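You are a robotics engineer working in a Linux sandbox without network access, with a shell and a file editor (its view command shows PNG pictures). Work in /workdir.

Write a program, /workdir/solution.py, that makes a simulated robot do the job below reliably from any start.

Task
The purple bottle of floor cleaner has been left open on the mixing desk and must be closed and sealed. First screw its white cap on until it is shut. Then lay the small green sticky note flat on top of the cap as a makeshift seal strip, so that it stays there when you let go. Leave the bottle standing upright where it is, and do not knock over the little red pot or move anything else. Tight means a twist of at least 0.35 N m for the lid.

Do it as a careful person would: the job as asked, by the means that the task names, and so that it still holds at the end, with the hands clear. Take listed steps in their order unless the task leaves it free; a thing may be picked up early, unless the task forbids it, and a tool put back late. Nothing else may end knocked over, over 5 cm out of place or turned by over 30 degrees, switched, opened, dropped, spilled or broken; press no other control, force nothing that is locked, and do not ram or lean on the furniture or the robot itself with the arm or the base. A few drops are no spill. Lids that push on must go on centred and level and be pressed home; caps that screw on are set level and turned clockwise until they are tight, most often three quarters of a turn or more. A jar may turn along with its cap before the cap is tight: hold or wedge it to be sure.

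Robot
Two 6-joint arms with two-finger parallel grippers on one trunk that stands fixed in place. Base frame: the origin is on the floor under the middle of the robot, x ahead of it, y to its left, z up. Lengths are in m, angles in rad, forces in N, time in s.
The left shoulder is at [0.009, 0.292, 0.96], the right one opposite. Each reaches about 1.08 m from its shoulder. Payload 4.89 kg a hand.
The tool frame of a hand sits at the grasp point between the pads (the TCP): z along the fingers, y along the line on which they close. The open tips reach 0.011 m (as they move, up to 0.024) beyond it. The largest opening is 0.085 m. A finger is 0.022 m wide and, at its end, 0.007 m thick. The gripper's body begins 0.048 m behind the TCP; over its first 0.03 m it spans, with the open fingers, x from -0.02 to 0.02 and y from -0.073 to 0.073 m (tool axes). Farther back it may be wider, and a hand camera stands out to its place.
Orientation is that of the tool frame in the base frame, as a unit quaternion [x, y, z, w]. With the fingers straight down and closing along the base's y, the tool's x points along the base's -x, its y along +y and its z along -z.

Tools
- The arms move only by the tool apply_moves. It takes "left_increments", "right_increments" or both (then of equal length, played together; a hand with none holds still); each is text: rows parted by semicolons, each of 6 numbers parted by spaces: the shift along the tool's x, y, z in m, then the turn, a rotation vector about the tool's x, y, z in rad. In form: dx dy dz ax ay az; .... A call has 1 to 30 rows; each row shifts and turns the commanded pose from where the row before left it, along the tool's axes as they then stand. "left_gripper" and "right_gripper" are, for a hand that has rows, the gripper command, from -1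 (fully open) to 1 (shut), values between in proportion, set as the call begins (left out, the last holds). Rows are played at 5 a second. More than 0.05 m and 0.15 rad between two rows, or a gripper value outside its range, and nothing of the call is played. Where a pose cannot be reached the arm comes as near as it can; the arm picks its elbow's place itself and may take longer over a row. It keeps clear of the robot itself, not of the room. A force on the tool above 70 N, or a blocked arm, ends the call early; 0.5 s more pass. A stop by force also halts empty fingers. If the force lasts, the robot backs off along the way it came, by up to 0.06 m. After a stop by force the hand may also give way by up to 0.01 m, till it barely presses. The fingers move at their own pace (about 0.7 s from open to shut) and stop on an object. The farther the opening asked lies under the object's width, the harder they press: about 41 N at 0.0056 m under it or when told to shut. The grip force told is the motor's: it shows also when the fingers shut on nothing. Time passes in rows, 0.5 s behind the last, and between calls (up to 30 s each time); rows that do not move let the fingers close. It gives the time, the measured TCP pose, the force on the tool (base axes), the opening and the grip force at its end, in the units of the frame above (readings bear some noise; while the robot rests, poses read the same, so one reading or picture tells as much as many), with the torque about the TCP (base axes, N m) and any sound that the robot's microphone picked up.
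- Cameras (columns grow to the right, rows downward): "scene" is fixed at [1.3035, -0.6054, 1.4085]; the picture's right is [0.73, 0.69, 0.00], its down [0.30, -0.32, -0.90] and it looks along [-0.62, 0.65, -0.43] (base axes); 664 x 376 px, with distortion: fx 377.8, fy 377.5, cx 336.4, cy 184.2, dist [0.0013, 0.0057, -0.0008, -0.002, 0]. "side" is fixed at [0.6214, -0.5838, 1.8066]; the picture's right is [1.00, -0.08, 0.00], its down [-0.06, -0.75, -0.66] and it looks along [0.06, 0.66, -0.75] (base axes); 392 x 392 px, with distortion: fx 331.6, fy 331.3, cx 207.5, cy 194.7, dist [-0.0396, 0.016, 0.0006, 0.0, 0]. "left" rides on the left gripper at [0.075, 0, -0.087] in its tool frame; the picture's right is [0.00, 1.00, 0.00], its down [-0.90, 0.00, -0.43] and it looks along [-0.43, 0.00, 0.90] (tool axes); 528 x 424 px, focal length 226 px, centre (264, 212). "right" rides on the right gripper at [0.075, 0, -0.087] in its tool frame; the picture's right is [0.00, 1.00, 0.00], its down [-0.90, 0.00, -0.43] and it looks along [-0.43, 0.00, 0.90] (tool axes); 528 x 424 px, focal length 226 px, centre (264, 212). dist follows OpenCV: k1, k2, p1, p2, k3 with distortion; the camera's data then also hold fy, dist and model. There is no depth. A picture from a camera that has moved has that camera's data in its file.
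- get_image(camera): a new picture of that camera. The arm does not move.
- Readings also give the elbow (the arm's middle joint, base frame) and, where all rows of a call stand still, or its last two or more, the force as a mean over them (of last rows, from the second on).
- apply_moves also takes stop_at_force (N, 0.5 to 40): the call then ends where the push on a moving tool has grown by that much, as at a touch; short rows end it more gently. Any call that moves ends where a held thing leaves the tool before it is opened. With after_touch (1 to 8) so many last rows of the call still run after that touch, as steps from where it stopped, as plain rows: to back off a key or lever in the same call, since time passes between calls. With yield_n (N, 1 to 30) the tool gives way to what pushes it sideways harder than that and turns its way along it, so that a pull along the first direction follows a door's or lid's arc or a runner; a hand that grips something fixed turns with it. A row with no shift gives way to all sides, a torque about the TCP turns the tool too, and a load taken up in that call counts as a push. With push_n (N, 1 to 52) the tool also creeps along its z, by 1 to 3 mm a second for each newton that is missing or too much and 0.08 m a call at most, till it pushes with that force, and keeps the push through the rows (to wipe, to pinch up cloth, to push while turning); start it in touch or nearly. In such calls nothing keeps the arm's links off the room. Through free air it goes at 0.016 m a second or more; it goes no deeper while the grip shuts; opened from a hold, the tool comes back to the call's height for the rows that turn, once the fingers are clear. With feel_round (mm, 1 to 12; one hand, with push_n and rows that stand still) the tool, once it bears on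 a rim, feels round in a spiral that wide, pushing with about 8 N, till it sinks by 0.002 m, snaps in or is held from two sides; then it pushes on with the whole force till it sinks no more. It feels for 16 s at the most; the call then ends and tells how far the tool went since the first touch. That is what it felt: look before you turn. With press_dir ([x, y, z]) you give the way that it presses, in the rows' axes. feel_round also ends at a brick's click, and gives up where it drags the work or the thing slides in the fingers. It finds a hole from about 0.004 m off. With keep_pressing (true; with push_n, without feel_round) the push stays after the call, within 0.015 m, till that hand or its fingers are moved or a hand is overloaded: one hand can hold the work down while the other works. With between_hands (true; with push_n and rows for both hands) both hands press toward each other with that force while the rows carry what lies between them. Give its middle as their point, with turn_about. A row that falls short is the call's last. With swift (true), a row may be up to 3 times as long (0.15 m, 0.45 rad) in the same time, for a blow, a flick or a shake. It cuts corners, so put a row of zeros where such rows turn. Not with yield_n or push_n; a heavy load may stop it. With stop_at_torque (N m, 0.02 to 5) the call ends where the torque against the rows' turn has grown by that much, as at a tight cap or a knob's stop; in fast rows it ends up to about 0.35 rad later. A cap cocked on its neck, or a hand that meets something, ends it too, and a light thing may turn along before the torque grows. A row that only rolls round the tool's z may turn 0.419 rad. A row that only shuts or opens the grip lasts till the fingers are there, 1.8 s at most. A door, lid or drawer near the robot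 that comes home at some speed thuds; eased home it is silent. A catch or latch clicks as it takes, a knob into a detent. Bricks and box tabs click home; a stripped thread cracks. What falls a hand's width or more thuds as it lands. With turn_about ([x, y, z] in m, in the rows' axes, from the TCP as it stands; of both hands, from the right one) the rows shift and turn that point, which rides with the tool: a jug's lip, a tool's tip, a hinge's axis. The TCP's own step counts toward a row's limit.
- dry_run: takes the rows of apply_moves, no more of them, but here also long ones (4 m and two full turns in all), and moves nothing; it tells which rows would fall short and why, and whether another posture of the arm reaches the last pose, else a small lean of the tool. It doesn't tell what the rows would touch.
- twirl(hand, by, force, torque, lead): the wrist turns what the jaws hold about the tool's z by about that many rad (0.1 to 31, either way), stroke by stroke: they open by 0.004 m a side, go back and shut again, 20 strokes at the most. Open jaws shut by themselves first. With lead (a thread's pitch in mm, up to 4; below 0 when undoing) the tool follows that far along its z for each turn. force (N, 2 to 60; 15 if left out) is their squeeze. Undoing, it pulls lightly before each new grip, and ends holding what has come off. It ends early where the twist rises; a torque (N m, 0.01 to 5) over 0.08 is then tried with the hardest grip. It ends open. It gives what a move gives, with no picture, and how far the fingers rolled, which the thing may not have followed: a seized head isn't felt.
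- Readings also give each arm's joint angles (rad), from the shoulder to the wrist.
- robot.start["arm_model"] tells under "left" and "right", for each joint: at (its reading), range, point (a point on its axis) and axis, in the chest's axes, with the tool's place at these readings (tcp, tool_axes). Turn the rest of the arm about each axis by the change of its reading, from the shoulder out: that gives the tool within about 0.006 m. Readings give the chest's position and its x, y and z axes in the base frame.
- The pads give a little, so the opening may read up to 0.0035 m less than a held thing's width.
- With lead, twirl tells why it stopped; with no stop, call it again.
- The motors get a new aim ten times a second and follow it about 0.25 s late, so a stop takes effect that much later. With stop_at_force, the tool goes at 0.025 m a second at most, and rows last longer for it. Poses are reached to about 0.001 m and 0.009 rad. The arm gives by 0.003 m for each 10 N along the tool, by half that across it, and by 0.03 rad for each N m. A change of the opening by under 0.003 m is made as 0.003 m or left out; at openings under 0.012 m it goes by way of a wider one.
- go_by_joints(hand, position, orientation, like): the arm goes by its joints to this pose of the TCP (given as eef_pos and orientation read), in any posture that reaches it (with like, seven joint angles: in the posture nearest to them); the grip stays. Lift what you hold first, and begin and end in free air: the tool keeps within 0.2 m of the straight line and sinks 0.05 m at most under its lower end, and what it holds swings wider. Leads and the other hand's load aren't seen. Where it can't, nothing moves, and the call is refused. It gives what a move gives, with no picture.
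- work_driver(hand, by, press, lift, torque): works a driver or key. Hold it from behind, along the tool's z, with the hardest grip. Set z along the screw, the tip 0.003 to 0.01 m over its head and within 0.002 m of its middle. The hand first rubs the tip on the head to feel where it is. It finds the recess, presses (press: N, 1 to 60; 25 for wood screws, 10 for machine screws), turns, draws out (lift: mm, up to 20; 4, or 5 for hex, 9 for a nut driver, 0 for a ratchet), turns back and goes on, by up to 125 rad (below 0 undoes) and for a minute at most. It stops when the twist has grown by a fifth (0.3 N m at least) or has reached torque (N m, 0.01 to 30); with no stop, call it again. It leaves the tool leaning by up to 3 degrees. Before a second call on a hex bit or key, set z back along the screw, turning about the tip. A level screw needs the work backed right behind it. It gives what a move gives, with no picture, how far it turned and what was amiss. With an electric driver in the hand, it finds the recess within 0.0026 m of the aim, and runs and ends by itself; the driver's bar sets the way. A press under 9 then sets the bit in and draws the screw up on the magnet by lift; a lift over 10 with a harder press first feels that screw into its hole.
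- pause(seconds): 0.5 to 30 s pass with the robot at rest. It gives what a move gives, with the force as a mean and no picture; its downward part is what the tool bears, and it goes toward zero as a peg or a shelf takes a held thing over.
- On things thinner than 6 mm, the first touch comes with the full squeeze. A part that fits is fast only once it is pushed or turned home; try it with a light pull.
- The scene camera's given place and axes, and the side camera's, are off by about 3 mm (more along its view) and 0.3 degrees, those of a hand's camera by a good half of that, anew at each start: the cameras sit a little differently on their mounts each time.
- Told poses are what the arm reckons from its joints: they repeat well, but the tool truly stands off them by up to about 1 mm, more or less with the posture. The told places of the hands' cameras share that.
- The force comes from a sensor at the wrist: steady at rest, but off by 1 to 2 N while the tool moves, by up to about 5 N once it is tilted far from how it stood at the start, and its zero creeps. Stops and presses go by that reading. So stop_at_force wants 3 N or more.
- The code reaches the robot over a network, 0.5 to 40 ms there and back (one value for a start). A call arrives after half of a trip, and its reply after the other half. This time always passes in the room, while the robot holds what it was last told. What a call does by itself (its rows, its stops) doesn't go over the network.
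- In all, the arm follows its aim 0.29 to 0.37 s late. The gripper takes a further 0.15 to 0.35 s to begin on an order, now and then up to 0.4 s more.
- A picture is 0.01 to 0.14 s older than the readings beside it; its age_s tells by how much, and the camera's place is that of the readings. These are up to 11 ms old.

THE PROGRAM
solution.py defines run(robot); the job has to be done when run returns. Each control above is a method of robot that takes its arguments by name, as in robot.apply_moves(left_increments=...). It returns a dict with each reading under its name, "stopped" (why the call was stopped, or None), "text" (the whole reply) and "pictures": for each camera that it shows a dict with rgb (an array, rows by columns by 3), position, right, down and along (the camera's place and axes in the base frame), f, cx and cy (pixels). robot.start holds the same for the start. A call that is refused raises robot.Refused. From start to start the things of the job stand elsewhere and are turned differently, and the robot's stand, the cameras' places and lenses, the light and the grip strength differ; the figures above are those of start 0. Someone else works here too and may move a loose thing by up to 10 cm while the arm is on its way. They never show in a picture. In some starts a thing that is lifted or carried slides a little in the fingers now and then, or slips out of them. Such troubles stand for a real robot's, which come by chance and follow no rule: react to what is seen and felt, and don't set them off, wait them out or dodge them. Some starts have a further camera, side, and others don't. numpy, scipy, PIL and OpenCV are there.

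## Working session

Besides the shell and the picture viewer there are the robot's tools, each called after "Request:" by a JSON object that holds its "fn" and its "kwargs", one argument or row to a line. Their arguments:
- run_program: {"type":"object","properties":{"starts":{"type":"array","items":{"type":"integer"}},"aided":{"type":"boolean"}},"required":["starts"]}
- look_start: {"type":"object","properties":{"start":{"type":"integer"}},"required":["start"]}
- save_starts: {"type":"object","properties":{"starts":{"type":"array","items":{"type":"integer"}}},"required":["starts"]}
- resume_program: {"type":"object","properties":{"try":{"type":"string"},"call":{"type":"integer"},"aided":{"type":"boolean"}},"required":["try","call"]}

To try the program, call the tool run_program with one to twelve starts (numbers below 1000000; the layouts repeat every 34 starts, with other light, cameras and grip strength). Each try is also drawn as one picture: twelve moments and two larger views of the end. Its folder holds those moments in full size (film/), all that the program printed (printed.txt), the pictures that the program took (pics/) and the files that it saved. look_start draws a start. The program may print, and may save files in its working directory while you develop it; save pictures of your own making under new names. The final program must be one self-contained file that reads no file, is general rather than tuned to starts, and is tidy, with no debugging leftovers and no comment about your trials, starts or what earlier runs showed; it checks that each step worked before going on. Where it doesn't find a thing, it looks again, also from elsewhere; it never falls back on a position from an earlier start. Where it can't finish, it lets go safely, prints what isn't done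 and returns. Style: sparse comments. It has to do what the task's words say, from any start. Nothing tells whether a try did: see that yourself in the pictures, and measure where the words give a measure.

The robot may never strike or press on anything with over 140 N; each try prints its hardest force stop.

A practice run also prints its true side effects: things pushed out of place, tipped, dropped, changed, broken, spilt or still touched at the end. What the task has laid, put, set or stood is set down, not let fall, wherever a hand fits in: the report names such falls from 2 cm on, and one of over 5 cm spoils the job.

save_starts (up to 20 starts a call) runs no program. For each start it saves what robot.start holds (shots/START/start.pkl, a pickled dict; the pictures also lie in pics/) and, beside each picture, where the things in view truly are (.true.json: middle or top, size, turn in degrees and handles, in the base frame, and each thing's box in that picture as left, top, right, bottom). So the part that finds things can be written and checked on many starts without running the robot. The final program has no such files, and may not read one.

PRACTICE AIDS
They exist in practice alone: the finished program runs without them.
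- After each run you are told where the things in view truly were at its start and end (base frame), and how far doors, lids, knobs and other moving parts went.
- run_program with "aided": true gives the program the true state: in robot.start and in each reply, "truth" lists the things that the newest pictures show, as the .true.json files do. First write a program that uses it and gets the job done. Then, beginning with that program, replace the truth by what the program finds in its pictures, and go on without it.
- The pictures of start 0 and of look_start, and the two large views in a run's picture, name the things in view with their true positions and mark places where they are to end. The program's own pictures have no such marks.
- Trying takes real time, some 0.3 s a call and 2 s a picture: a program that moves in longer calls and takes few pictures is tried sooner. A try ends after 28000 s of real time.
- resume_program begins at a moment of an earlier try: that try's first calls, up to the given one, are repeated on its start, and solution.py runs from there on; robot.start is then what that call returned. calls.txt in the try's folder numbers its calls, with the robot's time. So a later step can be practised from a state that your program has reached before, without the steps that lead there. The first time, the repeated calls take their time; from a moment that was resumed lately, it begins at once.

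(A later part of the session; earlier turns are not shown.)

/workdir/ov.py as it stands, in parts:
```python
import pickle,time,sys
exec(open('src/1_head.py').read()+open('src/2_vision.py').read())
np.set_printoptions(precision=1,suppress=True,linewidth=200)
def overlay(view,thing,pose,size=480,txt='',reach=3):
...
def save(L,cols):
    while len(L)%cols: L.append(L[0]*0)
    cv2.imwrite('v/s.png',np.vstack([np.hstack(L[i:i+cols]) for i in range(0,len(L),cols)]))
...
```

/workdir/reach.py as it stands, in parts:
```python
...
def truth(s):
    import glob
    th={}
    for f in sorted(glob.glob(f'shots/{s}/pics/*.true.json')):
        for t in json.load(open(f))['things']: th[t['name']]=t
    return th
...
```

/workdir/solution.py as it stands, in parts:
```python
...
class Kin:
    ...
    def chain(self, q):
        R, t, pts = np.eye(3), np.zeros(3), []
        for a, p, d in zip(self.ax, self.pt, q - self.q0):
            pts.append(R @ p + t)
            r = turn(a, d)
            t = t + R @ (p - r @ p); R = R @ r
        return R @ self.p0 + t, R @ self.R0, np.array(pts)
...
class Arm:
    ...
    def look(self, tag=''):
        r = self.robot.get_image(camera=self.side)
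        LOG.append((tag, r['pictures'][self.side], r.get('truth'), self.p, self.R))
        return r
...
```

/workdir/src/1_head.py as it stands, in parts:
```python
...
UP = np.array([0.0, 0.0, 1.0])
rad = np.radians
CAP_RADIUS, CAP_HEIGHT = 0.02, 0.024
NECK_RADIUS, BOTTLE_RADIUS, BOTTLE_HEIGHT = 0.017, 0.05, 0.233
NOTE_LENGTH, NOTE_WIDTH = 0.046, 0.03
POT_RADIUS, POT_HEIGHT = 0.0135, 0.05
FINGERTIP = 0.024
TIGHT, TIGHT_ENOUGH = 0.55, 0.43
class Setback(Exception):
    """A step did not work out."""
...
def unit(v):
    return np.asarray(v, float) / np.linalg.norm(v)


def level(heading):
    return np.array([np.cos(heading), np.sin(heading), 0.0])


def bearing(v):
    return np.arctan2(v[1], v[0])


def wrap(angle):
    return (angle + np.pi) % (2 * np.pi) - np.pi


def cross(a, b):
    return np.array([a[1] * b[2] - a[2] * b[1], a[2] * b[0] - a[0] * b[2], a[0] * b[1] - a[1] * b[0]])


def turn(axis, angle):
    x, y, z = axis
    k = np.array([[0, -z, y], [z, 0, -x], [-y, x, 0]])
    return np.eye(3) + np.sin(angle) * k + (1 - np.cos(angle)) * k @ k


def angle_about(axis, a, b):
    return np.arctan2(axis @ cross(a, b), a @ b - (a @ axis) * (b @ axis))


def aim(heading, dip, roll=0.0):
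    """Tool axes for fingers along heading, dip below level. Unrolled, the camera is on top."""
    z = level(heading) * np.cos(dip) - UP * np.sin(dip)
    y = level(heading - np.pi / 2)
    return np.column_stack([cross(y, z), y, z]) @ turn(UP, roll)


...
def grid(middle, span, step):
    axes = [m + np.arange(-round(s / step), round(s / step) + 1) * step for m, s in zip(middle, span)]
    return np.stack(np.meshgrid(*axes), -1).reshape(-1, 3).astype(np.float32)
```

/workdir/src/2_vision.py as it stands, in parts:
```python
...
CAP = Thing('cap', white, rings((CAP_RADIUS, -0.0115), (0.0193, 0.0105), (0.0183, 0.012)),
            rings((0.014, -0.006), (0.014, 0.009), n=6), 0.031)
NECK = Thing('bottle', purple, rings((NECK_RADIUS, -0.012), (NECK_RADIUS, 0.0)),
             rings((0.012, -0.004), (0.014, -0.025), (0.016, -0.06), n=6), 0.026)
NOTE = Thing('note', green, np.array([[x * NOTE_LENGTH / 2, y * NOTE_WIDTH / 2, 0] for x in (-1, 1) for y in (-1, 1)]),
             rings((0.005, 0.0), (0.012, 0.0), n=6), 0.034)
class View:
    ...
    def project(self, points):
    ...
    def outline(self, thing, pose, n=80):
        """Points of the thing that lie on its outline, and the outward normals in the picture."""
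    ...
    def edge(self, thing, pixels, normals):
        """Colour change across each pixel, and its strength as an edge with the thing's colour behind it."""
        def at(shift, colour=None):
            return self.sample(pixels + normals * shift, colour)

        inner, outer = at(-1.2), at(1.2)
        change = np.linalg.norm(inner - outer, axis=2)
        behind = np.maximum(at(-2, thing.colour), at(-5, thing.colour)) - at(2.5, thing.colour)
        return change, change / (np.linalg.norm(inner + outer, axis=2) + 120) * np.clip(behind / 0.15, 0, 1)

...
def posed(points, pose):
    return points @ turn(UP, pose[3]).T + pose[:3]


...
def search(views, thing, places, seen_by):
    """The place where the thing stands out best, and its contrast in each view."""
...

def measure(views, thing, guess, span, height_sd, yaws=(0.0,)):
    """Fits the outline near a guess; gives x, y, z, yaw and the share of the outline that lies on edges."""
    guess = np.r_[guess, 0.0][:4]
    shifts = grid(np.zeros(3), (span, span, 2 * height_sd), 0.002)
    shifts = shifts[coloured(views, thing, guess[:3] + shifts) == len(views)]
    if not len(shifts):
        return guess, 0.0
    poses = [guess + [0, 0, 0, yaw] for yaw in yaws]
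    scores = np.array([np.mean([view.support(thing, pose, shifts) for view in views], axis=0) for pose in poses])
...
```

View /workdir/v/s.png

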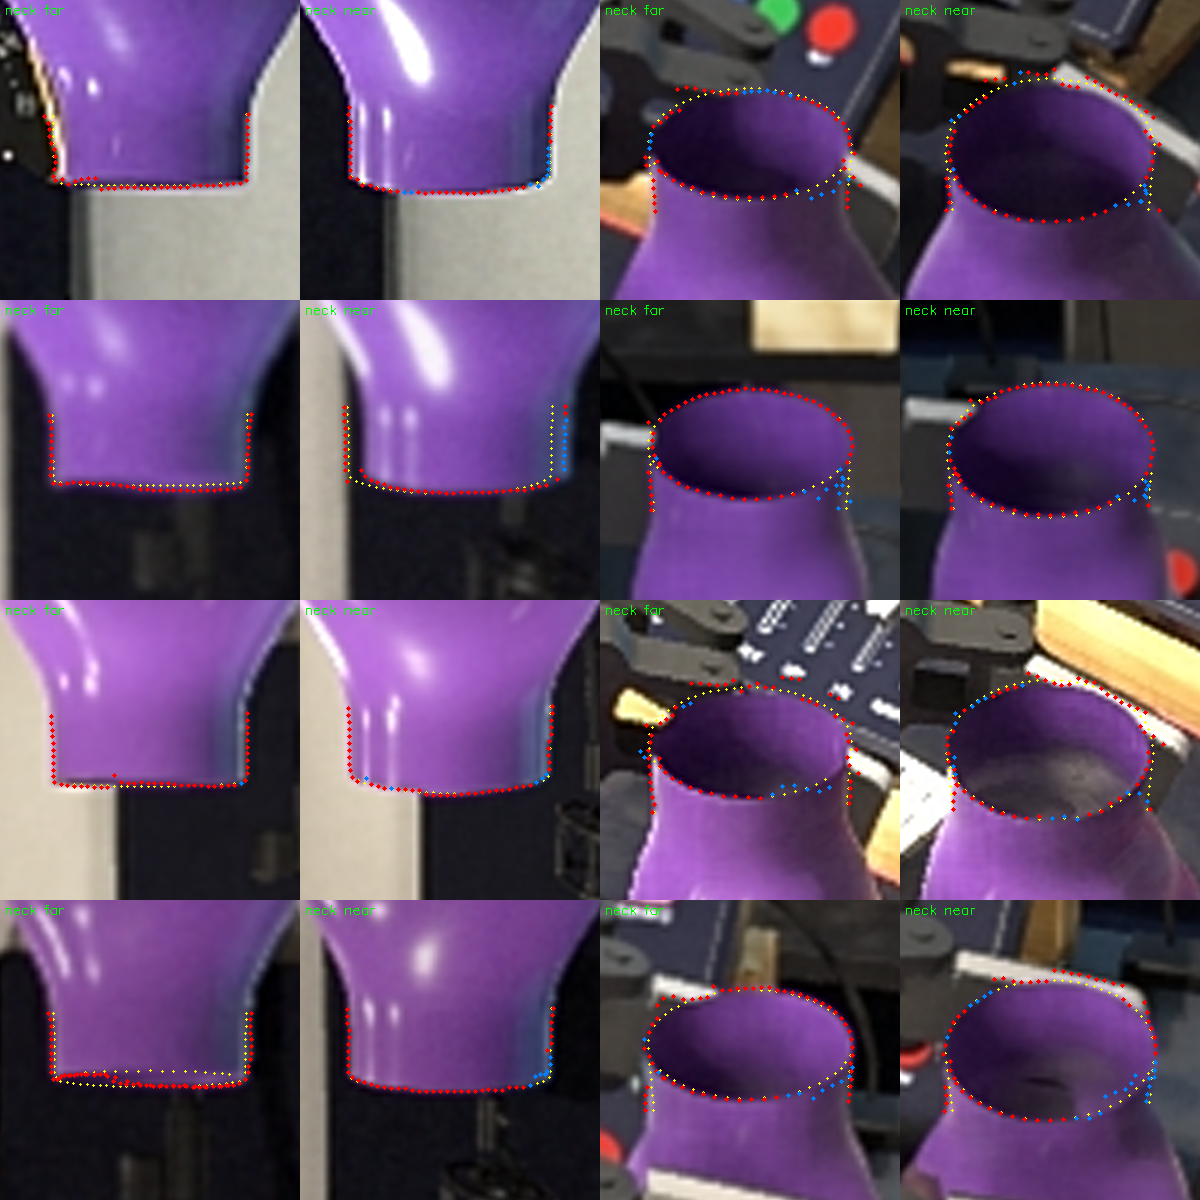

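```bash
cd /workdir; python - <<'E'
s=open('src/2_vision.py').read()
s=s.replace("np.maximum(at(-2, thing.colour), at(-5, thing.colour)) - at(2.5, thing.colour)","(at(-2, thing.colour) + at(-4.5, thing.colour)) / 2 - at(2.5, thing.colour)").replace("behind / 0.15","behind / 0.2")
open('src/2_vision.py','w').write(s)
E
cd src; cat > 3_arm.py <<'E'
# Arms

class Chain:
    """Kinematics of one six-joint arm."""

    JOINTS = [0, 1, 3, 4, 5, 6]

    def __init__(self, start, side):
        model = start['arm_model'][side]
        chest, origin = np.array(start['chest axes']).T, np.array(start['chest position'])
        self.q0, self.limits = np.array(model['at'])[self.JOINTS], np.array(model['range'])[self.JOINTS]
        self.points = np.array(model['point'])[self.JOINTS] @ chest.T + origin
        self.axes = np.array([unit(chest @ a) for a in np.array(model['axis'])[self.JOINTS]])
        self.p0 = chest @ model['tcp'] + origin
        self.R0 = Rotation.from_matrix(chest @ np.array(model['tool_axes']).T).as_matrix()
        self.base, normal = self.points[0], self.axes[1]
        self.tool = (self.p0 - self.points[4]) @ self.R0[:, 2]
        wrist = self.p0 - self.tool * self.R0[:, 2]
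        self.drop = (wrist - self.points[4]) @ self.axes[4]
        self.offset = (wrist - self.base) @ normal
        self.upper, self.fore = (v - (v @ normal) * normal for v in np.diff(self.points[1:4], axis=0))

    def pose(self, q):
        R, t = np.eye(3), np.zeros(3)
        for axis, point, angle in zip(self.axes, self.points, q - self.q0):
            r = turn(axis, angle)
            R, t = R @ r, t + R @ (point - r @ point)
        return R @ self.p0 + t, R @ self.R0

    def solve(self, p, R, flipped):
        """Joint angles for a pose, or None if it is not comfortably within reach."""
        axes, z, z0 = self.axes, R[:, 2], self.R0[:, 2]
        wrist = p - self.tool * z - self.base
        span = np.hypot(*wrist[:2])
        if span < abs(self.offset) + 0.05:
            return None
        normal = level(bearing(wrist) + np.arccos(self.offset / span))
        fifth = cross(normal, z)
        if np.linalg.norm(fifth) < 0.2:
            return None
        fifth = unit(fifth) * np.sign(cross(axes[1], z0) @ axes[4]) * (-1 if flipped else 1)
        d = np.zeros(6)
        d[0] = angle_about(axes[0], axes[1], normal)
        frame = turn(axes[0], d[0])
        target = frame.T @ (wrist - self.drop * fifth)
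        target -= (target @ axes[1]) * axes[1]
        a, b = np.linalg.norm(self.upper), np.linalg.norm(self.fore)
        elbow = (target @ target - a * a - b * b) / (2 * a * b)
        if abs(elbow) > np.cos(0.2):
            return None
        d[2] = np.arccos(elbow) - angle_about(axes[1], self.upper, self.fore)
        d[1] = angle_about(axes[1], self.upper + turn(axes[1], d[2]) @ self.fore, target)
        frame = frame @ turn(axes[1], d[1] + d[2])
        for i, before, after in ((3, axes[4], fifth), (4, z0, z), (5, self.R0[:, 0], R[:, 0])):
            d[i] = angle_about(axes[i], before, frame.T @ after)
            frame = frame @ turn(axes[i], d[i])
        middle = self.limits.mean(1)
        q = wrap(self.q0 + d - middle) + middle
        return q if np.all((q > self.limits[:, 0] + 0.04) & (q < self.limits[:, 1] - 0.04)) else None


class Grasp(namedtuple('Grasp', 'point ahead heading dip roll flipped', defaults=(0.0, False))):
    """A hand pose that has a point on its axis, so far ahead of the TCP."""

    # Spheres round the hand: x, y, z in tool axes and radius.
    HAND = np.array([[0, s * y, z, r] for s in (-1, 1) for y, z, r in
                     ((0.024, 0.01, 0.012), (0.032, -0.025, 0.016), (0.048, -0.065, 0.02))]
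                    + [[x, 0, -0.11, 0.03] for x in (-0.06, 0.06)]
                    + [[0, 0, z, r] for z, r in ((-0.11, 0.045), (-0.17, 0.045), (-0.25, 0.065))])

    def pose(self, back=0.0, up=0.0):
        R = aim(self.heading, self.dip, self.roll)
        return self.point - self.ahead * R[:, 2] - back * level(self.heading) + up * UP, R

    def clearance(self, axis, radius):
        """Room between the hand, on its way in, and an upright cylinder."""
        centres = np.array([p + self.HAND[:, :3] @ R.T for p, R in map(self.pose, (0, 0.04, 0.08, 0.12))])
        return np.min(np.linalg.norm((centres - axis)[..., :2], axis=2) - self.HAND[:, 3]) - radius


class Arm:
    def __init__(self, robot, side):
        self.robot, self.side, self.other = robot, side, None
        self.chain = Chain(robot.start, side)
        self.read(robot.start)
        self.home = self.goal = self.p, self.R

    def read(self, reply):
        def value(name):
            return np.array(reply[f'{self.side}_{name}'])

        self.p, self.R = value('eef_pos'), Rotation.from_quat(value('orientation')).as_matrix()
        self.force = value('mean force' if f'{self.side}_mean force' in reply else 'ft_force')
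        self.torque, self.gap = value('ft_torque'), float(value('finger_gap'))
        self.q = value('joint angles')[Chain.JOINTS]
        self.flipped = self.q[4] * self.chain.q0[4] < 0

    def update(self, reply):
        for arm in (self, self.other):
            arm.read(reply)
            arm.goal = arm.p, arm.R

    def play(self, poses, gap=None, may_stop=False, **options):
        """Follows the poses; tells whether it got to the last one."""
        if gap is not None:
            options[f'{self.side}_gripper'] = float(np.clip(1 - gap / 0.0425, -1, 1))
        for i in range(0, len(poses), 30):
            batch = [self.goal] + poses[i:i + 30]
            rows = [np.r_[R.T @ (p1 - p), Rotation.from_matrix(R.T @ R1).as_rotvec()]
                    for (p, R), (p1, R1) in zip(batch, batch[1:])]
            options[f'{self.side}_increments'] = '; '.join(' '.join(f'{v:.6f}' for v in row) for row in rows)
            reply = self.robot.apply_moves(**options)
            self.update(reply)
            trouble = reply['stopped'] or next((key for key in reply if 'out of reach' in key), None)
            if trouble and not may_stop:
                raise Setback(f'the {self.side} hand stopped: {trouble}')
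            if trouble:
                return False
            if 'push_n' not in options:
                self.goal = batch[-1]
        return True

    def line(self, p, R=None, step=0.04, rest=0, **options):
        p0, R0 = self.goal
        spin = Rotation.from_matrix(R0.T @ (R0 if R is None else R)).as_rotvec()
        n = int(np.ceil(max(1, np.linalg.norm(p - p0) / step, np.linalg.norm(spin) / 0.12)))
        poses = [(p0 + (p - p0) * t, R0 @ Rotation.from_rotvec(spin * t).as_matrix()) for t in np.arange(1, n + 1) / n]
        return self.play(poses + poses[-1:] * rest, **options)

    def shift(self, by, **options):
        return self.line(self.goal[0] + by, **options)

    def wait(self, rows=2, **options):
        return self.play([self.goal] * rows, **options)

    def jaws(self, gap):
        self.wait(1, gap=gap, may_stop=True)

    def press(self, newtons, rows, **options):
        self.wait(rows, push_n=newtons, press_dir=(-self.goal[1][2]).tolist(), may_stop=True, **options)

    def travel(self, p, R, flipped=False, **options):
        """Goes through free air, joint by joint."""
        q = self.chain.solve(p, R, flipped)
        if q is None:
            raise Setback(f'the {self.side} hand cannot reach its place')
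        if flipped != self.flipped:
            self.update(self.robot.go_by_joints(hand=self.side, position=p.tolist(), like=np.insert(q, 2, 0).tolist(),
                                                orientation=Rotation.from_matrix(R).as_quat().tolist()))
        else:
            n = int(np.abs(q - self.q).sum() / 0.04) + 2
            poses = [self.goal]
            for pose in map(self.chain.pose, np.linspace(self.q, q, n)):
                p0, R0 = poses[-1]
                if np.linalg.norm(pose[0] - p0) > 0.03 or Rotation.from_matrix(R0.T @ pose[1]).magnitude() > 0.1:
                    poses.append(pose)
            self.play(poses[1:])
        self.line(p, R, **options)

    def reaches(self, grasp, *standoffs):
        """Whether the grasp and these standoffs from it lie within one sweep of the wrist."""
        joints = [self.chain.solve(*grasp.pose(*s), grasp.flipped) for s in ((0, 0),) + standoffs]
        return all(q is not None for q in joints) and np.ptp([q[5] for q in joints]) < 2

    def look(self):
        return View(self.robot.get_image(camera=self.side)['pictures'][self.side])

    def look_from(self, p, R, **options):
        self.line(p, R, rest=2, **options)
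        self.goal = self.p, self.R
        return self.look()


E
cat > 4_job.py <<'E'
# The job

class Job:
    def __init__(self, robot):
        self.robot = robot
        self.left, self.right = Arm(robot, 'left'), Arm(robot, 'right')
        self.left.other, self.right.other = self.right, self.left
        self.fixed_cameras = [name for name in robot.start['pictures'] if name not in ('left', 'right')]
        self.rim = self.cap = self.note = None
        self.undone = ['the cap is not on the bottle', 'the cap is not tight', 'the note is not on the cap']

    @property
    def ceiling(self):
        return self.rim[2] + 0.14

    def run(self):
        self.survey()
        self.retry(self.hold_bottle, self.release_bottle)
        self.retry(self.put_cap_on, self.set_cap_aside, tries=6)
        self.undone.pop(0)
        self.retry(self.screw_cap, self.leave_cap, tries=2)
        self.undone.pop(0)
        self.leave_cap()
        self.release_bottle()
        self.retry(self.move_note, self.set_note_aside)
        self.undone.pop(0)

    def retry(self, step, back_out, tries=4):
        for left in reversed(range(tries)):
            try:
                return step()
            except (Setback, self.robot.Refused) as trouble:
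                print(f'Setback: {trouble}')
                back_out()
                if not left:
                    raise

    # Finding things

    def survey(self):
        views = [View(picture) for picture in self.robot.start['pictures'].values()]
        room = grid((0.75, 0, 1.05), (0.5, 0.9, 0.25), 0.01)
        hint = search(views, NECK, room, 2)[0]
        for swing, dip in ((0, 55), (-35, 50), (35, 50), (0, 80)):
            for arm in (self.left, self.right):
                base = arm.chain.base
                heading = rad(swing) + bearing((arm.home[0] if hint is None else hint) - base)
                if arm.chain.solve(arm.home[0], aim(heading, rad(dip), np.pi), False) is not None:
                    arm.travel(arm.home[0], aim(heading, rad(dip), np.pi), rest=2)
                    views.append(arm.look())
            rim = spot(views, NECK, room)
            if rim is None:
                continue
            self.rim = search(views, NECK, grid(rim, (0.02, 0.02, 0.02), 0.003), 2)[0]
            desk = self.rim[2] - BOTTLE_HEIGHT
            self.cap = spot(views, CAP, layer(desk + CAP_HEIGHT / 2, 0.018))
            self.note = spot(views, NOTE, layer(desk + POT_HEIGHT, 0.018))
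            if self.cap is not None and self.note is not None:
                return
        missing = [t.name for t, at in ((NECK, self.rim), (CAP, self.cap), (NOTE, self.note)) if at is None]
        raise Setback(f'cannot find the {" or the ".join(missing)}')

    def find_again(self, arm, thing, last):
        """Searches the whole desk, with the fixed cameras and from several places above it."""
        views = [View(self.robot.get_image(camera=name)['pictures'][name]) for name in self.fixed_cameras]
        self.rise(arm)
        p, R = arm.goal
        aside = cross(UP, level(bearing(R[:, 2])))
        for offset in (0, -0.1, 0.1):
            place = p + offset * aside + UP * abs(offset) / 2
            if arm.chain.solve(place, R, arm.flipped) is not None:
                arm.travel(place, R, arm.flipped, rest=2)
                views.append(arm.look())
                found = spot(views, thing, layer(last[2], 0.006))
                if found is not None:
                    return found
        raise Setback(f'cannot find the {thing.name}')

    def close_in(self, arm, thing, place, plan, far, near, gap, height_sd):
        """Brings a hand to a standoff from a thing, measuring it from two places on the way."""
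        yaws = np.arange(-90, 90, 10) * rad(1) if thing is NOTE else (0.0,)
        pose, above = np.r_[place, 0.0][:4], True
        for _ in range(5):
            grasp = plan(pose)
            if above:
                self.rise(arm)
                arm.travel(*grasp.pose(far[0], self.ceiling - grasp.point[2]), grasp.flipped, gap=gap)
            views = [arm.look_from(*grasp.pose(*far))]
            seen, share = measure(views, thing, pose, 0.05, height_sd, yaws)
            if share < 0.55:
                pose, above = np.r_[self.find_again(arm, thing, pose[:3]), pose[3]], True
                continue
            seen[3] = pose[3] + wrap(2 * (seen[3] - pose[3])) / 2
            above = np.linalg.norm((seen - pose)[:3]) > 0.03 or abs(wrap(plan(seen).heading - grasp.heading)) > 0.12
            grasp, pose = grasp._replace(point=plan(seen).point), seen
            if above:
                continue
            views.append(arm.look_from(*grasp.pose(*near)))
            seen, share = measure(views, thing, pose, 0.02, height_sd)
            if share > 0.5:
                return seen, grasp._replace(point=plan(seen).point)
        raise Setback(f'cannot get a clear look at the {thing.name}')

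    def rise(self, arm, back=0.0):
        away = -level(bearing(arm.R[:, 2]))
        if back:
            arm.shift(away * back + UP * back / 5, step=0.025)
        if arm.p[2] < self.ceiling - 0.02:
            arm.shift(UP * (self.ceiling - arm.p[2]) + away * 0.03)

    def choose(self, arm, grasps, merit, *standoffs):
        for grasp in sorted(grasps, key=merit, reverse=True):
            if arm.reaches(grasp, *standoffs):
                return grasp
        raise Setback(f'the {arm.side} hand cannot reach its place')

    # The bottle

    def hold_bottle(self):
        left = self.left

        def plan(pose):
            self.rim = pose[:3]
            return Grasp(self.rim - UP * 0.036, 0.004, bearing(self.rim - left.chain.base) - rad(8), rad(17), np.pi)

        self.hold = self.close_in(left, NECK, self.rim, plan, (0.145, 0.095), (0.075, 0.04), 0.085, 0.006)[1]
        left.line(*self.hold.pose(0.048, 0.015))
        left.line(*self.hold.pose(), step=0.01, stop_at_force=5)
        left.jaws(0)
        if not 0.03 < left.gap < 0.08:
            raise Setback('the left hand missed the bottle')
        left.jaws(left.gap)
        left.press(20, 10, keep_pressing=True)

    def release_bottle(self):
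        left = self.left
        if left.p[2] < self.rim[2]:
            left.shift(UP * 0.008, gap=0.085, may_stop=True)
            left.jaws(0.085)
            self.rise(left, 0.09)

    # The cap

    def cap_grasp(self, centre, heading):
        return Grasp(centre + UP * 0.0075, 0.008, heading, rad(28))

    def turning_range(self):
        """The right hand's headings at the start and the end of a clockwise stroke."""
        centre, headings = self.rim + UP * 0.009, []
        for heading in self.hold.heading + rad(np.arange(65, 125)):
            if self.right.reaches(self.cap_grasp(centre + 0.002 * level(heading), heading), (0, 0.03), (0.1, 0.03)):
                headings.append(heading)
            elif len(headings) > 6:
                break
            else:
                headings = []
        if len(headings) < 5:
            raise Setback('the right hand cannot reach the neck')
        return headings[-1], headings[-45:][0]

    def sight_neck(self):
        right, start = self.right, self.turning_range()[0]

        def plan(pose):
            return self.cap_grasp(pose[:3], start)

        self.rim = self.close_in(right, NECK, self.rim, plan, (0.11, 0.005), (0.015, 0.04), 0.065, 0.004)[0][:3]
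        self.rise(right, 0.06)

    def put_cap_on(self):
        right, self.cap_rest = self.right, None
        self.sight_neck()
        held_at, start = self.left.p, self.turning_range()[0]

        def plan(pose):
            self.cap = pose[:3]
            grasps = [self.cap_grasp(self.cap, h) for h in start + rad(np.arange(-90, 60, 3))]
            return self.choose(right, grasps, lambda g: min(g.clearance(self.rim, BOTTLE_RADIUS), 0.05)
                               + min(g.clearance(self.note, NOTE_LENGTH / 2), 0.02) - 0.01 * abs(g.heading - start),
                               (-0.005, 0), (0.12, 0.08), (0.12, 0.36), (0.03, 0.27))

        grasp = self.close_in(right, CAP, self.cap, plan, (0.115, 0.08), (0.045, 0.024), 0.065, 0.005)[1]
        right.line(*grasp.pose(), step=0.01, stop_at_force=6)
        right.jaws(0)
        self.cap_rest = grasp
        if not self.holds_cap():
            raise Setback('the right hand missed the cap')
        in_hand = right.R.T @ (self.cap - right.p)
        right.shift(UP * 0.04, step=0.02)
        right.line(*grasp.pose(0.03, self.rim[2] + 0.05 - self.cap[2]))
        rim = self.rim + (self.left.p - held_at) * [1, 1, 0]
        right.travel(*self.cap_grasp(rim, start).pose(0, 0.04), rest=2)
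        seen, share = measure([right.look()], CAP, right.p + right.R @ in_hand, 0.012, 0.002)
        if share < 0.45 or not self.holds_cap():
            raise Setback('the cap is not properly in the hand')
        self.seat_cap(rim, seen[:3] - right.p)

    def holds_cap(self):
        return abs(self.right.gap - 2 * CAP_RADIUS) < 0.006

    def seat_cap(self, rim, offset):
        right = self.right
        for spiral in (5, 9):
            right.line(rim + UP * 0.035 - offset, step=0.02, rest=2)
            right.shift(-UP * 0.032, step=0.003, stop_at_force=5, may_stop=True)
            if (right.p + offset - rim)[2] > 0.013:
                right.press(10, 3, feel_round=spiral)
            if (right.p + offset - rim)[2] < 0.016 and self.holds_cap():
                right.jaws(0.055)
                self.cap = right.p + offset
                return self.sight_cap(rim + UP * 0.009)
            right.shift(UP * 0.012, step=0.01)
        raise Setback('the cap does not go onto the neck')

    def sight_cap(self, guess):
        seen, share = measure([self.right.look()], CAP, guess, 0.012, 0.0015)
        if share < 0.45 or abs(seen[2] - guess[2]) > 0.006:
            raise Setback('the cap is not seen on the neck')
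        self.cap = seen[:3]

    def set_cap_aside(self):
        right = self.right
        if self.holds_cap():
            right.shift(UP * 0.03)
            if right.p[2] > self.rim[2]:
                right.travel(*self.cap_rest.pose(0.03, right.p[2] - self.cap_rest.point[2]))
            right.line(*self.cap_rest.pose(0, 0.02))
            right.line(*self.cap_rest.pose(0, -0.005), step=0.005, stop_at_force=4, may_stop=True)
        self.leave_cap()

    def leave_cap(self):
        self.right.jaws(0.06)
        self.rise(self.right, 0.08)

    def screw_cap(self):
        right, (start, end) = self.right, self.turning_range()
        turned, twist, firm = 0.0, 0.0, 0

        def sweep(a, b, sink=0.0, n=3):
            poses = [self.cap_grasp(self.cap, h).pose(0, -sink) for h in np.linspace(a, b, n + 1)[1:]]
            return right.play(poses + poses[-1:] * 2, may_stop=True)

        def load():
            return np.r_[right.force, right.torque]

        if right.p[2] > self.cap[2] + 0.05:
            right.travel(*self.cap_grasp(self.cap, start).pose(0.08, 0.05))
            right.line(*self.cap_grasp(self.cap, start).pose(0.06, 0.015))
        right.line(*self.cap_grasp(self.cap, start).pose(), step=0.02, rest=2)
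        idle_start = load()
        sweep(start, end, n=8)
        # The open hand may brush the other one at the end of the stroke.
        while np.linalg.norm(right.force - idle_start[:3]) > 3.5 and start - end > rad(9):
            end += rad(3)
            right.line(*self.cap_grasp(self.cap, end).pose(), rest=2)
        while turned < rad(560):
            idle_end = load()
            right.line(*self.cap_grasp(self.cap, end).pose())
            sweep(end, start, n=int((start - end) / 0.11) + 1)
            self.sight_cap(np.r_[self.cap[:2], self.rim[2] + 0.009 - 0.0007 * turned])
            right.line(*self.cap_grasp(self.cap, start).pose(), rest=2)
            idle_start = load()
            right.jaws(0)
            if not self.holds_cap():
                raise Setback('the right hand missed the cap')
            heading = start
            while heading > end + 1e-3:
                step = min(heading - end, rad(10 if twist < 0.13 else 4))
                sweep(heading, heading - step, 0.002)
                heading, turned = heading - step, turned + step
                felt = load() - idle_start - (idle_end - idle_start) * (start - heading) / (start - end)
                twist = max((felt[3:] + cross(right.p - self.cap, felt[:3]))[2], twist - 0.05)
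                firm = firm + 1 if twist > TIGHT_ENOUGH else 0
                if twist > TIGHT or firm > 3:
                    if turned < rad(150):
                        raise Setback('the cap jams before it is down')
                    return
            right.jaws(0.055)
            right.line(*self.cap_grasp(self.cap, end).pose(), rest=2)
        raise Setback('the cap does not get tight')

    # The note

    def pot_grasp(self, pose):
        across = self.pinch_heading(pose) + np.pi / 2
        point = pose[:3] - UP * (POT_HEIGHT - 0.0135)
        grasps = [Grasp(point + 0.006 * level(h), 0.022, h, rad(24)) for h in across + rad(np.arange(-30, 33, 3))]
        return self.choose(self.right, grasps, lambda g: min(g.clearance(self.rim, BOTTLE_RADIUS), 0.015)
                           - 0.005 * abs(g.heading - across), (0.1, 0.09), (0.1, 0.36))

    def pinch_heading(self, pose):
        natural = bearing(pose[:3] - self.left.chain.base) - rad(20)
        return natural + wrap(2 * (pose[3] - natural)) / 2

    def move_note(self):
        left, right = self.left, self.right
        self.pinch = self.steady = None
        for arm in (right, left):
            if not arm.flipped:
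                arm.travel(*arm.home)

        def plan_pinch(pose):
            self.note = pose
            heading = self.pinch_heading(pose)
            point = pose[:3] - 0.016 * level(heading) + UP * 0.0025
            if self.steady:
                heading = min(heading, self.steady.heading - rad(72))
            return Grasp(point, FINGERTIP, heading, rad(21), -np.pi / 2, True)

        def plan_steady(pose):
            self.note = pose
            return self.pot_grasp(pose)

        if len(self.note) < 4:
            self.note = np.r_[self.note, bearing(self.note - left.chain.base) - rad(20)]
        self.close_in(left, NOTE, self.note, plan_pinch, (0.07, 0.13), (0.05, 0.07), 0.015, 0.004)
        left.shift(UP * 0.05 - 0.05 * level(bearing(left.R[:, 2])))
        self.steady = self.close_in(right, NOTE, self.note, plan_steady, (0.1, 0.09), (0.05, 0.01), 0.045, 0.004)[1]
        right.line(*self.steady.pose(), step=0.01, stop_at_force=6)
        right.jaws(2 * POT_RADIUS - 0.004)
        if abs(right.gap - 2 * POT_RADIUS) > 0.003:
            raise Setback('the right hand missed the pot')
        views = [left.look_from(*plan_pinch(self.note).pose(*s)) for s in ((0.06, 0.11), (0.035, 0.04))]
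        seen, share = measure(views, NOTE, self.note, 0.012, 0.003, rad(np.array([-8, 0, 8])))
        if share < 0.5:
            raise Setback('cannot get a clear look at the note')
        pinch = plan_pinch(seen)
        left.line(*pinch.pose(0.02))
        left.line(*pinch.pose(), step=0.005, rest=1, stop_at_force=5, may_stop=True)
        left.jaws(0)
        self.pinch = pinch
        left.shift(UP * 0.02, step=0.004)
        left.shift(UP * 0.02 - 0.02 * level(pinch.heading), step=0.02)
        right.jaws(0.045)
        self.rise(right, 0.08)
        self.lay_note(pinch, seen)

    def lay_note(self, pinch, note):
        left, right = self.left, self.right
        askew = note[3] - pinch.heading
        overhang = turn(UP, -pinch.heading) @ (note[:3] - pinch.point) * [1, 1, 0]
        self.cap = np.r_[self.cap[:2], self.rim[2] + 0.006]
        start = self.turning_range()[0]

        def plan_pin(pose):
            self.cap = pose[:3]
            grasps = [Grasp(self.cap + UP * (CAP_HEIGHT / 2 + 0.01) + 0.005 * level(h), FINGERTIP, h, rad(30))
                      for h in start + rad(np.arange(-60, 30, 2))]
            return self.choose(right, grasps, lambda g: -abs(g.heading - self.hold.heading - rad(85)),
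                               (-0.005, 0.025), (0.09, 0.03), (0.09, 0.12))

        pin = self.close_in(right, CAP, self.cap, plan_pin, (0.09, 0.02), (0.045, 0.045), 0.06, 0.003)[1]
        top = self.cap + UP * CAP_HEIGHT / 2
        grasps = [Grasp(top + UP * 0.009 - turn(UP, h) @ overhang, FINGERTIP, h, rad(dip), -np.pi / 2, True)
                  for h in pin.heading - rad(np.arange(70, 100, 2)) for dip in (0, 4, 8, 12)]
        lay = self.choose(left, grasps, lambda g: g.dip - 0.2 * abs(g.heading - pin.heading + rad(85)),
                          (-0.006, 0.02), (0.08, 0.04))
        left.line(*pinch.pose(0.05, top[2] + 0.05 - pinch.point[2]))
        left.travel(*lay.pose(0.03, 0.035), True)
        left.line(*lay.pose(0, 0.012), rest=2)
        right.look()
        left.line(*lay.pose(), step=0.004, stop_at_force=4, may_stop=True)
        right.look()
        pin = pin._replace(point=pin.point + 0.003 * level(lay.heading))
        right.line(*pin.pose(0, 0.02), gap=0, rest=3)
        right.shift(-UP * 0.03, step=0.003, stop_at_force=4, may_stop=True)
        right.press(7, 4, keep_pressing=True)
        left.shift(UP * 0.005, gap=0.012, step=0.002, rest=2)
        left.shift(-0.03 * level(lay.heading), step=0.006)
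        self.pinch = None
        self.rise(left, 0.06)
        right.shift(UP * 0.02, step=0.007)
        seen, share = measure([right.look_from(*pin.pose(0.04, 0.04), gap=0.06)], NOTE,
                              np.r_[top, lay.heading + askew], 0.03, 0.002, rad(np.arange(-40, 41, 10)))
        self.rise(right, 0.05)
        if share < 0.4 or np.linalg.norm((seen[:3] - top)[:2]) > 0.015:
            raise Setback('the note is not seen on the cap')

    def set_note_aside(self):
        raise Setback('todo')


def run(robot):
    job = Job(robot)
    try:
        job.run()
    except (Setback, robot.Refused) as trouble:
        print(f'Not done: {"; ".join(job.undone)} ({trouble}).')
    else:
        print('The cap is tight and the note lies on it.')
E
python - <<'E'
s=open('2_vision.py').read()
s=s.replace('''def measure(''','''def spot(views, thing, places):
    """The thing's rough place if two views agree on it, else None."""
    place, contrasts = search(views, thing, places, 2)
    return place if np.sum(contrasts > 0.2) >= 2 else None


def layer(height, spread):
    return grid((0.75, 0, height), (0.5, 0.9, spread), 0.006)


def measure(''')
open('2_vision.py','w').write(s)
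E
cat > ../dev.py <<'E'


# ---- development hooks
import pickle, time
np.set_printoptions(precision=1, suppress=True, linewidth=200)
_LOG, _TRUTH = [], {}
_NAMES = {'cap': ('lid', 0), 'bottle': ('cleaner bottle', 0.109), 'note': ('sticky note', 0)}
class _Proxy:
    def __init__(s, robot):
        s._r = robot; s.start = robot.start; s.Refused = robot.Refused; s._keep(robot.start); s.t = 0
    def _keep(s, r):
        for t in r.get('truth') or []: _TRUTH[t['name']] = t
        s.t = r.get('time_s', getattr(s, 't', 0)); return r
    def __getattr__(s, k):
        f = getattr(s._r, k)
        def g(**kw):
            r = s._keep(f(**kw))
            if r.get('stopped'): print('      stop', s.t, r['stopped'][:60])
            if r.get('heard'): print('      heard', s.t, r['heard'])
            return r
        return g
def _true(thing):
    n, dz = _NAMES[thing.name]; t = _TRUTH.get(n)
    return t and (np.array(t['centre']) + UP * dz, t['yaw'], t['tilt'])
_vi = View.__init__
def _vinit(s, p): _vi(s, p); s.pic = p
View.__init__ = _vinit
_measure, _spot = measure, spot
def measure(views, thing, guess, *a):
    pose, share = _measure(views, thing, guess, *a); t = _true(thing)
    u = level(bearing(views[-1].axes[2])); M = np.array([u, cross(UP, u), UP])
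    print(f'   {len(_LOG)} {thing.name}{len(views)} q{share:.2f}', (f'err {M @ (pose[:3] - t[0]) * 1000} tilt {t[2]}' + (f' yaw {np.degrees(wrap(2 * (pose[3] - rad(t[1])))) / 2:.0f}' if thing.name == 'note' else '')) if t else (pose[:3] * 1000).round(0))
    _LOG.append(('measure', [v.pic for v in views], thing.name, np.array(guess), a, t, pose)); return pose, share
def spot(views, thing, places):
    p = _spot(views, thing, places); t = _true(thing)
    print(f'   {len(_LOG)} spot {thing.name}{len(views)}', None if p is None else (p - t[0]) * 1000 if t else p * 1000)
    _LOG.append(('spot', [v.pic for v in views], thing.name, places.mean(0), None, t, p)); return p
_run = run
def run(robot):
    try: _run(_Proxy(robot))
    finally: pickle.dump(_LOG, open('log.pkl', 'wb'))
E
cd ..; cat > mk.sh <<'E'
#!/bin/sh
cd /workdir; cat src/[1-4]_*.py > solution.py; [ "$1" = dev ] && cat dev.py >> solution.py; python -m py_compile solution.py
E
chmod +x mk.sh; sed -i 's/^                twist = max((felt\[3:\] + cross(right.p - self.cap, felt\[:3\]))\[2\], twist - 0.05)$/&; print(f"{np.degrees(turned):.0f}:{twist:.2f}", end=" ")/' src/4_job.py; ./mk.sh dev
cat > tplan.py <<'E'
import pickle,time
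from reach import truth
exec(''.join(open(f'src/{f}').read() for f in ['1_head.py','2_vision.py','3_arm.py','4_job.py']))
np.set_printoptions(precision=0,suppress=True,linewidth=200)
class R: pass
for s in range(34):
    r=R(); r.start=pickle.load(open(f'shots/{s}/start.pkl','rb')); T=truth(s); j=Job(r)
    j.rim=np.array(T['cleaner bottle']['centre'])+UP*.109; cap=np.array(T['lid']['centre']); note=np.r_[T['sticky note']['centre'],rad(T['sticky note']['yaw'])]
    j.hold=Grasp(j.rim-UP*.036,.004,bearing(j.rim-j.left.chain.base)-rad(8),rad(17),np.pi)
    st,en=j.turning_range(); g=j.pot_grasp(note)
    views=[View(p) for k,p in r.start['pictures'].items() if k!='side']
    t0=time.time(); h=search(views,NECK,grid((0.75,0,1.05),(0.5,0.9,0.25),0.01),2)[0]
    print(s,np.degrees([j.hold.heading,en,st,g.heading]),'pot clear %.3f'%g.clearance(j.rim,.05),'hint',h if h is None else (h-j.rim)*1000,'%.1fs'%(time.time()-t0))
E
python tplan.py
```

```text
0 [-29.  36.  55.  45.] pot clear 0.108 hint [ -7.  12. -27.] 0.5s
1 [-32.  48.  92.  48.] pot clear 0.110 hint [-11. -18. -17.] 0.4s
2 [-30.  35.  41.  45.] pot clear 0.141 hint [ -35.  -29. -137.] 0.4s
3 [-36.  44.  88.  45.] pot clear 0.017 hint [-9. -9. -7.] 0.3s
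4 [-32.  48.  92.  48.] pot clear 0.039 hint [ -5.  -3. -17.] 0.3s
5 [-37.  43.  87.  45.] pot clear 0.126 hint [ -7.  -9. -17.] 0.3s
6 [-40.  40.  84.  15.] pot clear -0.049 hint [-29.   9.  13.] 0.4s
7 [-25.  40.  76.  45.] pot clear 0.041 hint [ -5.  -8. -22.] 0.3s
8 [-37.  43.  87.  45.] pot clear 0.104 hint [ -5.   9. -32.] 0.4s
9 [-36.  44.  88.  15.] pot clear 0.024 hint [-11.   5. -14.] 0.4s
10 [-36.  44.  88.  45.] pot clear 0.062 hint [-7. -3. -7.] 0.4s
11 [-39.  41.  85.  18.] pot clear 0.030 hint [ 19.  -5. -37.] 0.3s
12 [-39.  41.  85.  45.] pot clear 0.093 hint [ -1.   7. -27.] 0.3s
13 [-36.  44.  88.  15.] pot clear 0.024 hint [  5.   4. -12.] 0.3s
14 [-28.  52.  96.  45.] pot clear 0.023 hint [ 10. -11. -27.] 0.3s
15 [-36.  37.  81.  45.] pot clear 0.121 hint [ -40.  -33. -147.] 0.3s
16 [-28.  37.  67.  45.] pot clear 0.102 hint [-16. -12. -37.] 0.4s
17 [-30.  50.  94.  42.] pot clear 0.015 hint [ -9. -10. -27.] 0.3s
18 [-31.  42.  86.  45.] pot clear 0.032 hint [-10. -17. -17.] 0.3s
19 [-40.  40.  84.  45.] pot clear 0.061 hint [-23.  11.  13.] 0.3s
20 [-29.  51.  95.  48.] pot clear 0.024 hint [ 10.  -9. -37.] 0.3s
21 [-27.  40.  84.  45.] pot clear 0.046 hint [-9. -1. -7.] 0.3s
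22 [-40.  40.  84.  45.] pot clear 0.044 hint [ 0. -4.  3.] 0.3s
23 [-35.  45.  89.  45.] pot clear 0.128 hint [ 120.   17. -262.] 0.3s
24 [-30.  45.  89.  45.] pot clear 0.053 hint [ -8.  15. -27.] 0.3s
25 [-32.  48.  92.  45.] pot clear 0.048 hint [-13.   3. -27.] 0.4s
26 [-41.  39.  83.  42.] pot clear 0.017 hint [-16.   2.  -7.] 0.4s
27 [-74.  16.  50. -27.] pot clear 0.015 hint [  38.   -6. -177.] 0.4s
28 [-37.  43.  87.  39.] pot clear 0.011 hint [-2.  4. -2.] 0.4s
29 [-35.  45.  89.  45.] pot clear 0.048 hint [-16.  14. -17.] 0.3s
30 [-41.  39.  83.  45.] pot clear 0.099 hint [ -9. -11. -27.] 0.3s
31 [-30.  39.  83.  48.] pot clear 0.156 hint [-13. -13. -37.] 0.3s
32 [-38.  42.  86.  45.] pot clear 0.026 hint [-7. -5. -7.] 0.3s
33 [-30.  39.  83.  48.] pot clear 0.148 hint [ 12.  -5. -37.] 0.3s
```

```bash
cd /workdir; python - <<'E'
s=open('src/4_job.py').read()
s=s.replace("def turning_range(self):","def turning_range(self, lift=0.002):")
s=s.replace("np.arange(65, 125)","np.arange(65, 118)")
s=s.replace("self.cap_grasp(centre + 0.002 * level(heading), heading), (0, 0.03), (0.1, 0.03)):","self.cap_grasp(centre, heading), (0, lift), (0.11, 0.03)):")
s=s.replace("self.turning_range()[0]","self.turning_range(0.035)[0]")
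s=s.replace("if len(headings) < 5:","if len(headings) < 3:")
open('src/4_job.py','w').write(s)
E
./mk.sh dev; sed -i 's/st,en=j.turning_range();/st,en=j.turning_range(); print(np.degrees(j.turning_range(0.035)),end="");/' tplan.py; python tplan.py | sed -n '1p;3p;16p;17p;28p'
```

```text
[55. 36.]0 [-29.  36.  60.  45.] pot clear 0.108 hint [ -7.  12. -27.] 0.4s
[42. 35.]2 [-30.  35.  48.  45.] pot clear 0.141 hint [ -35.  -29. -137.] 0.4s
[80. 36.]15 [-36.  37.  81.  45.] pot clear 0.121 hint [ -40.  -33. -147.] 0.3s
[67. 37.]16 [-28.  37.  71.  45.] pot clear 0.102 hint [-16. -12. -37.] 0.3s
[43. 16.]27 [-74.  16.  43. -27.] pot clear 0.015 hint [  38.   -6. -177.] 0.3s
```

Request:
{"fn": "run_program", "kwargs": {
  "starts": [4],
  "aided": true
}}

```text
start 4: the program ran to its end; ended at 408 s after 258 calls; force stops 0; side effects: none; picture: runs/024_start4/film.png
truly, at the start (base frame, m): cleaner bottle middle [0.805, 0.083, 0.968], turned -6.0 degrees; sticky note middle [0.7, 0.148, 0.894], turned -45.0 degrees; lid middle [0.926, -0.106, 0.853], turned -45.0 degrees
truly, at the end (base frame, m): cleaner bottle middle [0.805, 0.084, 0.968], turned -28.0 degrees; sticky note middle [0.802, 0.08, 1.096], turned -32.0 degrees; lid middle [0.805, 0.084, 1.083], turned 32.0 degrees; reverb fader middle [0.798, 0.353, 0.956], slid to 0.0247 (shut 0.0, open 0.085); master fader middle [0.828, 0.344, 0.964], slid to 0.0417 (shut 0.0, open 0.085); earplug pot middle [0.699, 0.149, 0.869], turned -45.0 degrees; controller rewind button middle [0.85, 0.31, 0.956], slid to -0.0 (shut 0.0, open 0.003); backing fader middle [0.785, 0.379, 0.961], slid to 0.0349 (shut 0.0, open 0.085); controller stop button middle [0.87, 0.29, 0.956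], slid to -0.0 (shut 0.0, open 0.003); controller play button middle [0.89, 0.271, 0.956], slid to -0.0 (shut 0.0, open 0.003); vocal fader middle [0.77, 0.402, 0.964], slid to 0.0417 (shut 0.0, open 0.085); controller record button middle [0.91, 0.251, 0.956], slid to -0.0 (shut 0.0, open 0.003); pad fader middle [0.747, 0.419, 0.962], slid to 0.0375 (shut 0.0, open 0.085); jog wheel middle [0.919, 0.304, 0.986], turned to 0.0 degrees (shut 0.0, open 270.0); keys fader middle [0.724, 0.435, 0.959], slid to 0.0315 (shut 0.0, open 0.085); master mute button middle [0.878, 0.394, 1.003], slid to -0.0 (shut 0.0, open 0.003)
truly, parts that move: reverb fader slides from 0 (shut) to 85 (open) mm: 25.5 at the start, 24.7 to 25.5 on the way, 24.7 at the end; master fader slides from 0 (shut) to 85 (open) mm: 42.5 at the start, 41.7 to 42.5 on the way, 41.7 at the end; controller rewind button slides from 0 (shut) to 3 (open) mm: -0 at the start, -0 to -0 on the way, -0 at the end; controller stop button slides from 0 (shut) to 3 (open) mm: -0 at the start, -0 to -0 on the way, -0 at the end; backing fader slides from 0 (shut) to 85 (open) mm: 35.7 at the start, 34.9 to 35.7 on the way, 34.9 at the end; controller play button slides from 0 (shut) to 3 (open) mm: -0 at the start, -0 to -0 on the way, -0 at the end; vocal fader slides from 0 (shut) to 85 (open) mm: 42.5 at the start, 41.7 to 42.5 on the way, 41.7 at the end; controller record button slides from 0 (shut) to 3 (open) mm: -0 at the start, -0 to -0 on the way, -0 at the end
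1.  -5.  -8.5]
   6 bottle1 q0.82 err [39.3 -0.4  1.1] tilt 0
   7 bottle1 q0.89 err [4.8 0.9 1.4] tilt 0
   8 bottle1 q0.90 err [-0.5  1.   1.7] tilt 0
   9 bottle2 q0.62 err [0.5 1.  1.6] tilt 0
   10 bottle1 q0.85 err [-0.4  1.1  1.9] tilt 0
   11 bottle2 q0.08 err [-26.8  10.5  -1.8] tilt 0
   12 bottle1 q0.79 err [0.  0.9 1.9] tilt 0
   13 bottle2 q0.59 err [-1.3  0.9  2.9] tilt 0
   14 cap1 q0.99 err [-2.1  1.   3.2] tilt 0
   15 cap2 q0.99 err [-1.7  0.7  3. ] tilt 0
   16 cap1 q0.47 err [ 6.6 -0.6  1.1] tilt 1
      stop 85.3 stopped in row 6 (right hand): the force on the tool changed
      stop 106.5 stopped in row 5 (right hand): the force on the tool changed
Setback: the cap does not go onto the neck
      stop 133.6 stopped in row 6 (right hand): the force on the tool changed
   17 bottle1 q0.78 err [-0.4  0.5  2.2] tilt 0
   18 bottle2 q0.12 err [-20.  -16.8   3.6] tilt 0
   19 bottle1 q0.83 err [-0.3  0.3  1.8] tilt 0
   20 bottle2 q0.65 err [-1.5  0.3  2.7] tilt 0
   21 cap1 q1.00 err [-2.5  1.2  4.1] tilt 0
   22 cap2 q0.99 err [-1.3  1.   3. ] tilt 0
   23 cap1 q0.52 err [-1.6  1.4  2.2] tilt 0
      stop 175.0 stopped in row 6 (right hand): the force on the tool changed
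      stop 179.3 stopped in row 3 (right hand): it sank and bears again, or i
   24 cap1 q0.90 err [-0.9  0.5  2.4] tilt 0
   25 cap1 q0.92 err [-0.8  0.6  2.5] tilt 0
10:-0.04 20:-0.02 30:-0.01 40:-0.01 44:-0.02    26 cap1 q0.93 err [-1.1  1.1  1.9] tilt 0
54:0.08 64:0.03 74:-0.02 84:0.02 88:0.09    27 cap1 q0.92 err [-1.1  1.   2.4] tilt 0
98:0.07 108:0.04 118:0.03 128:0.08 132:0.03    28 cap1 q0.94 err [-0.7  0.8  2. ] tilt 0
142:-0.01 152:-0.05 162:-0.03 172:0.05 176:0.00    29 cap1 q0.92 err [-1.1  0.8  1.5] tilt 0
186:0.03 196:0.03 206:0.08 216:0.12 220:0.12    30 cap1 q0.91 err [-1.   0.4  1.9] tilt 0
230:0.07 240:0.02 250:-0.02 260:0.20 264:0.29    31 cap1 q0.96 err [-1.2  1.2  1.5] tilt 0
268:0.32 272:0.38 276:0.40 280:0.44 284:0.55 288:0.50 292:0.65    32 note1 q1.00 err [-0.  -0.3  1.7] tilt 0 yaw 0
   33 note2 q1.00 err [-2.8 -0.6  3.9] tilt 0 yaw 0
   34 note1 q1.00 err [-4.9  1.2  5.5] tilt 0 yaw 0
   35 note2 q1.00 err [-3.8  1.   3.8] tilt 0 yaw 0
   36 note2 q1.00 err [-2.6  0.3  3.2] tilt 0 yaw 0
   37 cap1 q1.00 err [-2.7  1.5  3.8] tilt 0
   38 cap2 q0.97 err [-2.2  1.5  3.5] tilt 0
      stop 395.6 stopped in row 11 (right hand): the force on the tool change
   39 note1 q0.97 err [-1.6  1.6  3. ] tilt 0 yaw 0
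The cap is tight and the note lies on it.
```

```bash
cd /workdir; cat > lv.py <<'E'
from ov import *
TH={'cap':CAP,'bottle':NECK,'note':NOTE}
if __name__=='__main__':
  L=[]
  for a in sys.argv[2:]:
    run,idx=a.split(':'); log=pickle.load(open(f'runs/{run}/log.pkl','rb'))
    for i in idx.split(','):
        whole=i.endswith('w'); e=log[int(i.rstrip('w'))]
        for pic in e[1][-2:]:
            v=View(pic)
            if whole:
                im=v.rgb[...,::-1].astype(np.uint8).copy()
                if e[0]=='measure':
                    for p in v.project(posed(v.outline(TH[e[2]],e[6])[0],e[6])): cv2.circle(im,tuple(int(x) for x in p),0,(0,255,255),-1)
                L.append(cv2.resize(im[:,52:476],(380,380),interpolation=cv2.INTER_AREA))
            else: L.append(overlay(v,TH[e[2]],e[6],380,f'{run} {i}'))
  save(L,int(sys.argv[1]))
E
head -8 runs/024_start4/printed.txt; python lv.py 5 024_start4:11w,13,16,16w,23,9,18w,39,39w
```

```text
   0 spot bottle6 [ -5.  -3. -17.]
   1 spot cap6 [ 1.  -2.   0.5]
   2 spot note6 [ 2.   2.  -2.5]
   3 bottle1 q0.25 err [-41.3   0.1 -13. ] tilt 0
   4 spot bottle3 None
   5 spot bottle4 [-1.  -5.  -8.5]
   6 bottle1 q0.82 err [39.3 -0.4  1.1] tilt 0
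   7 bottle1 q0.89 err [4.8 0.9 1.4] tilt 0
```

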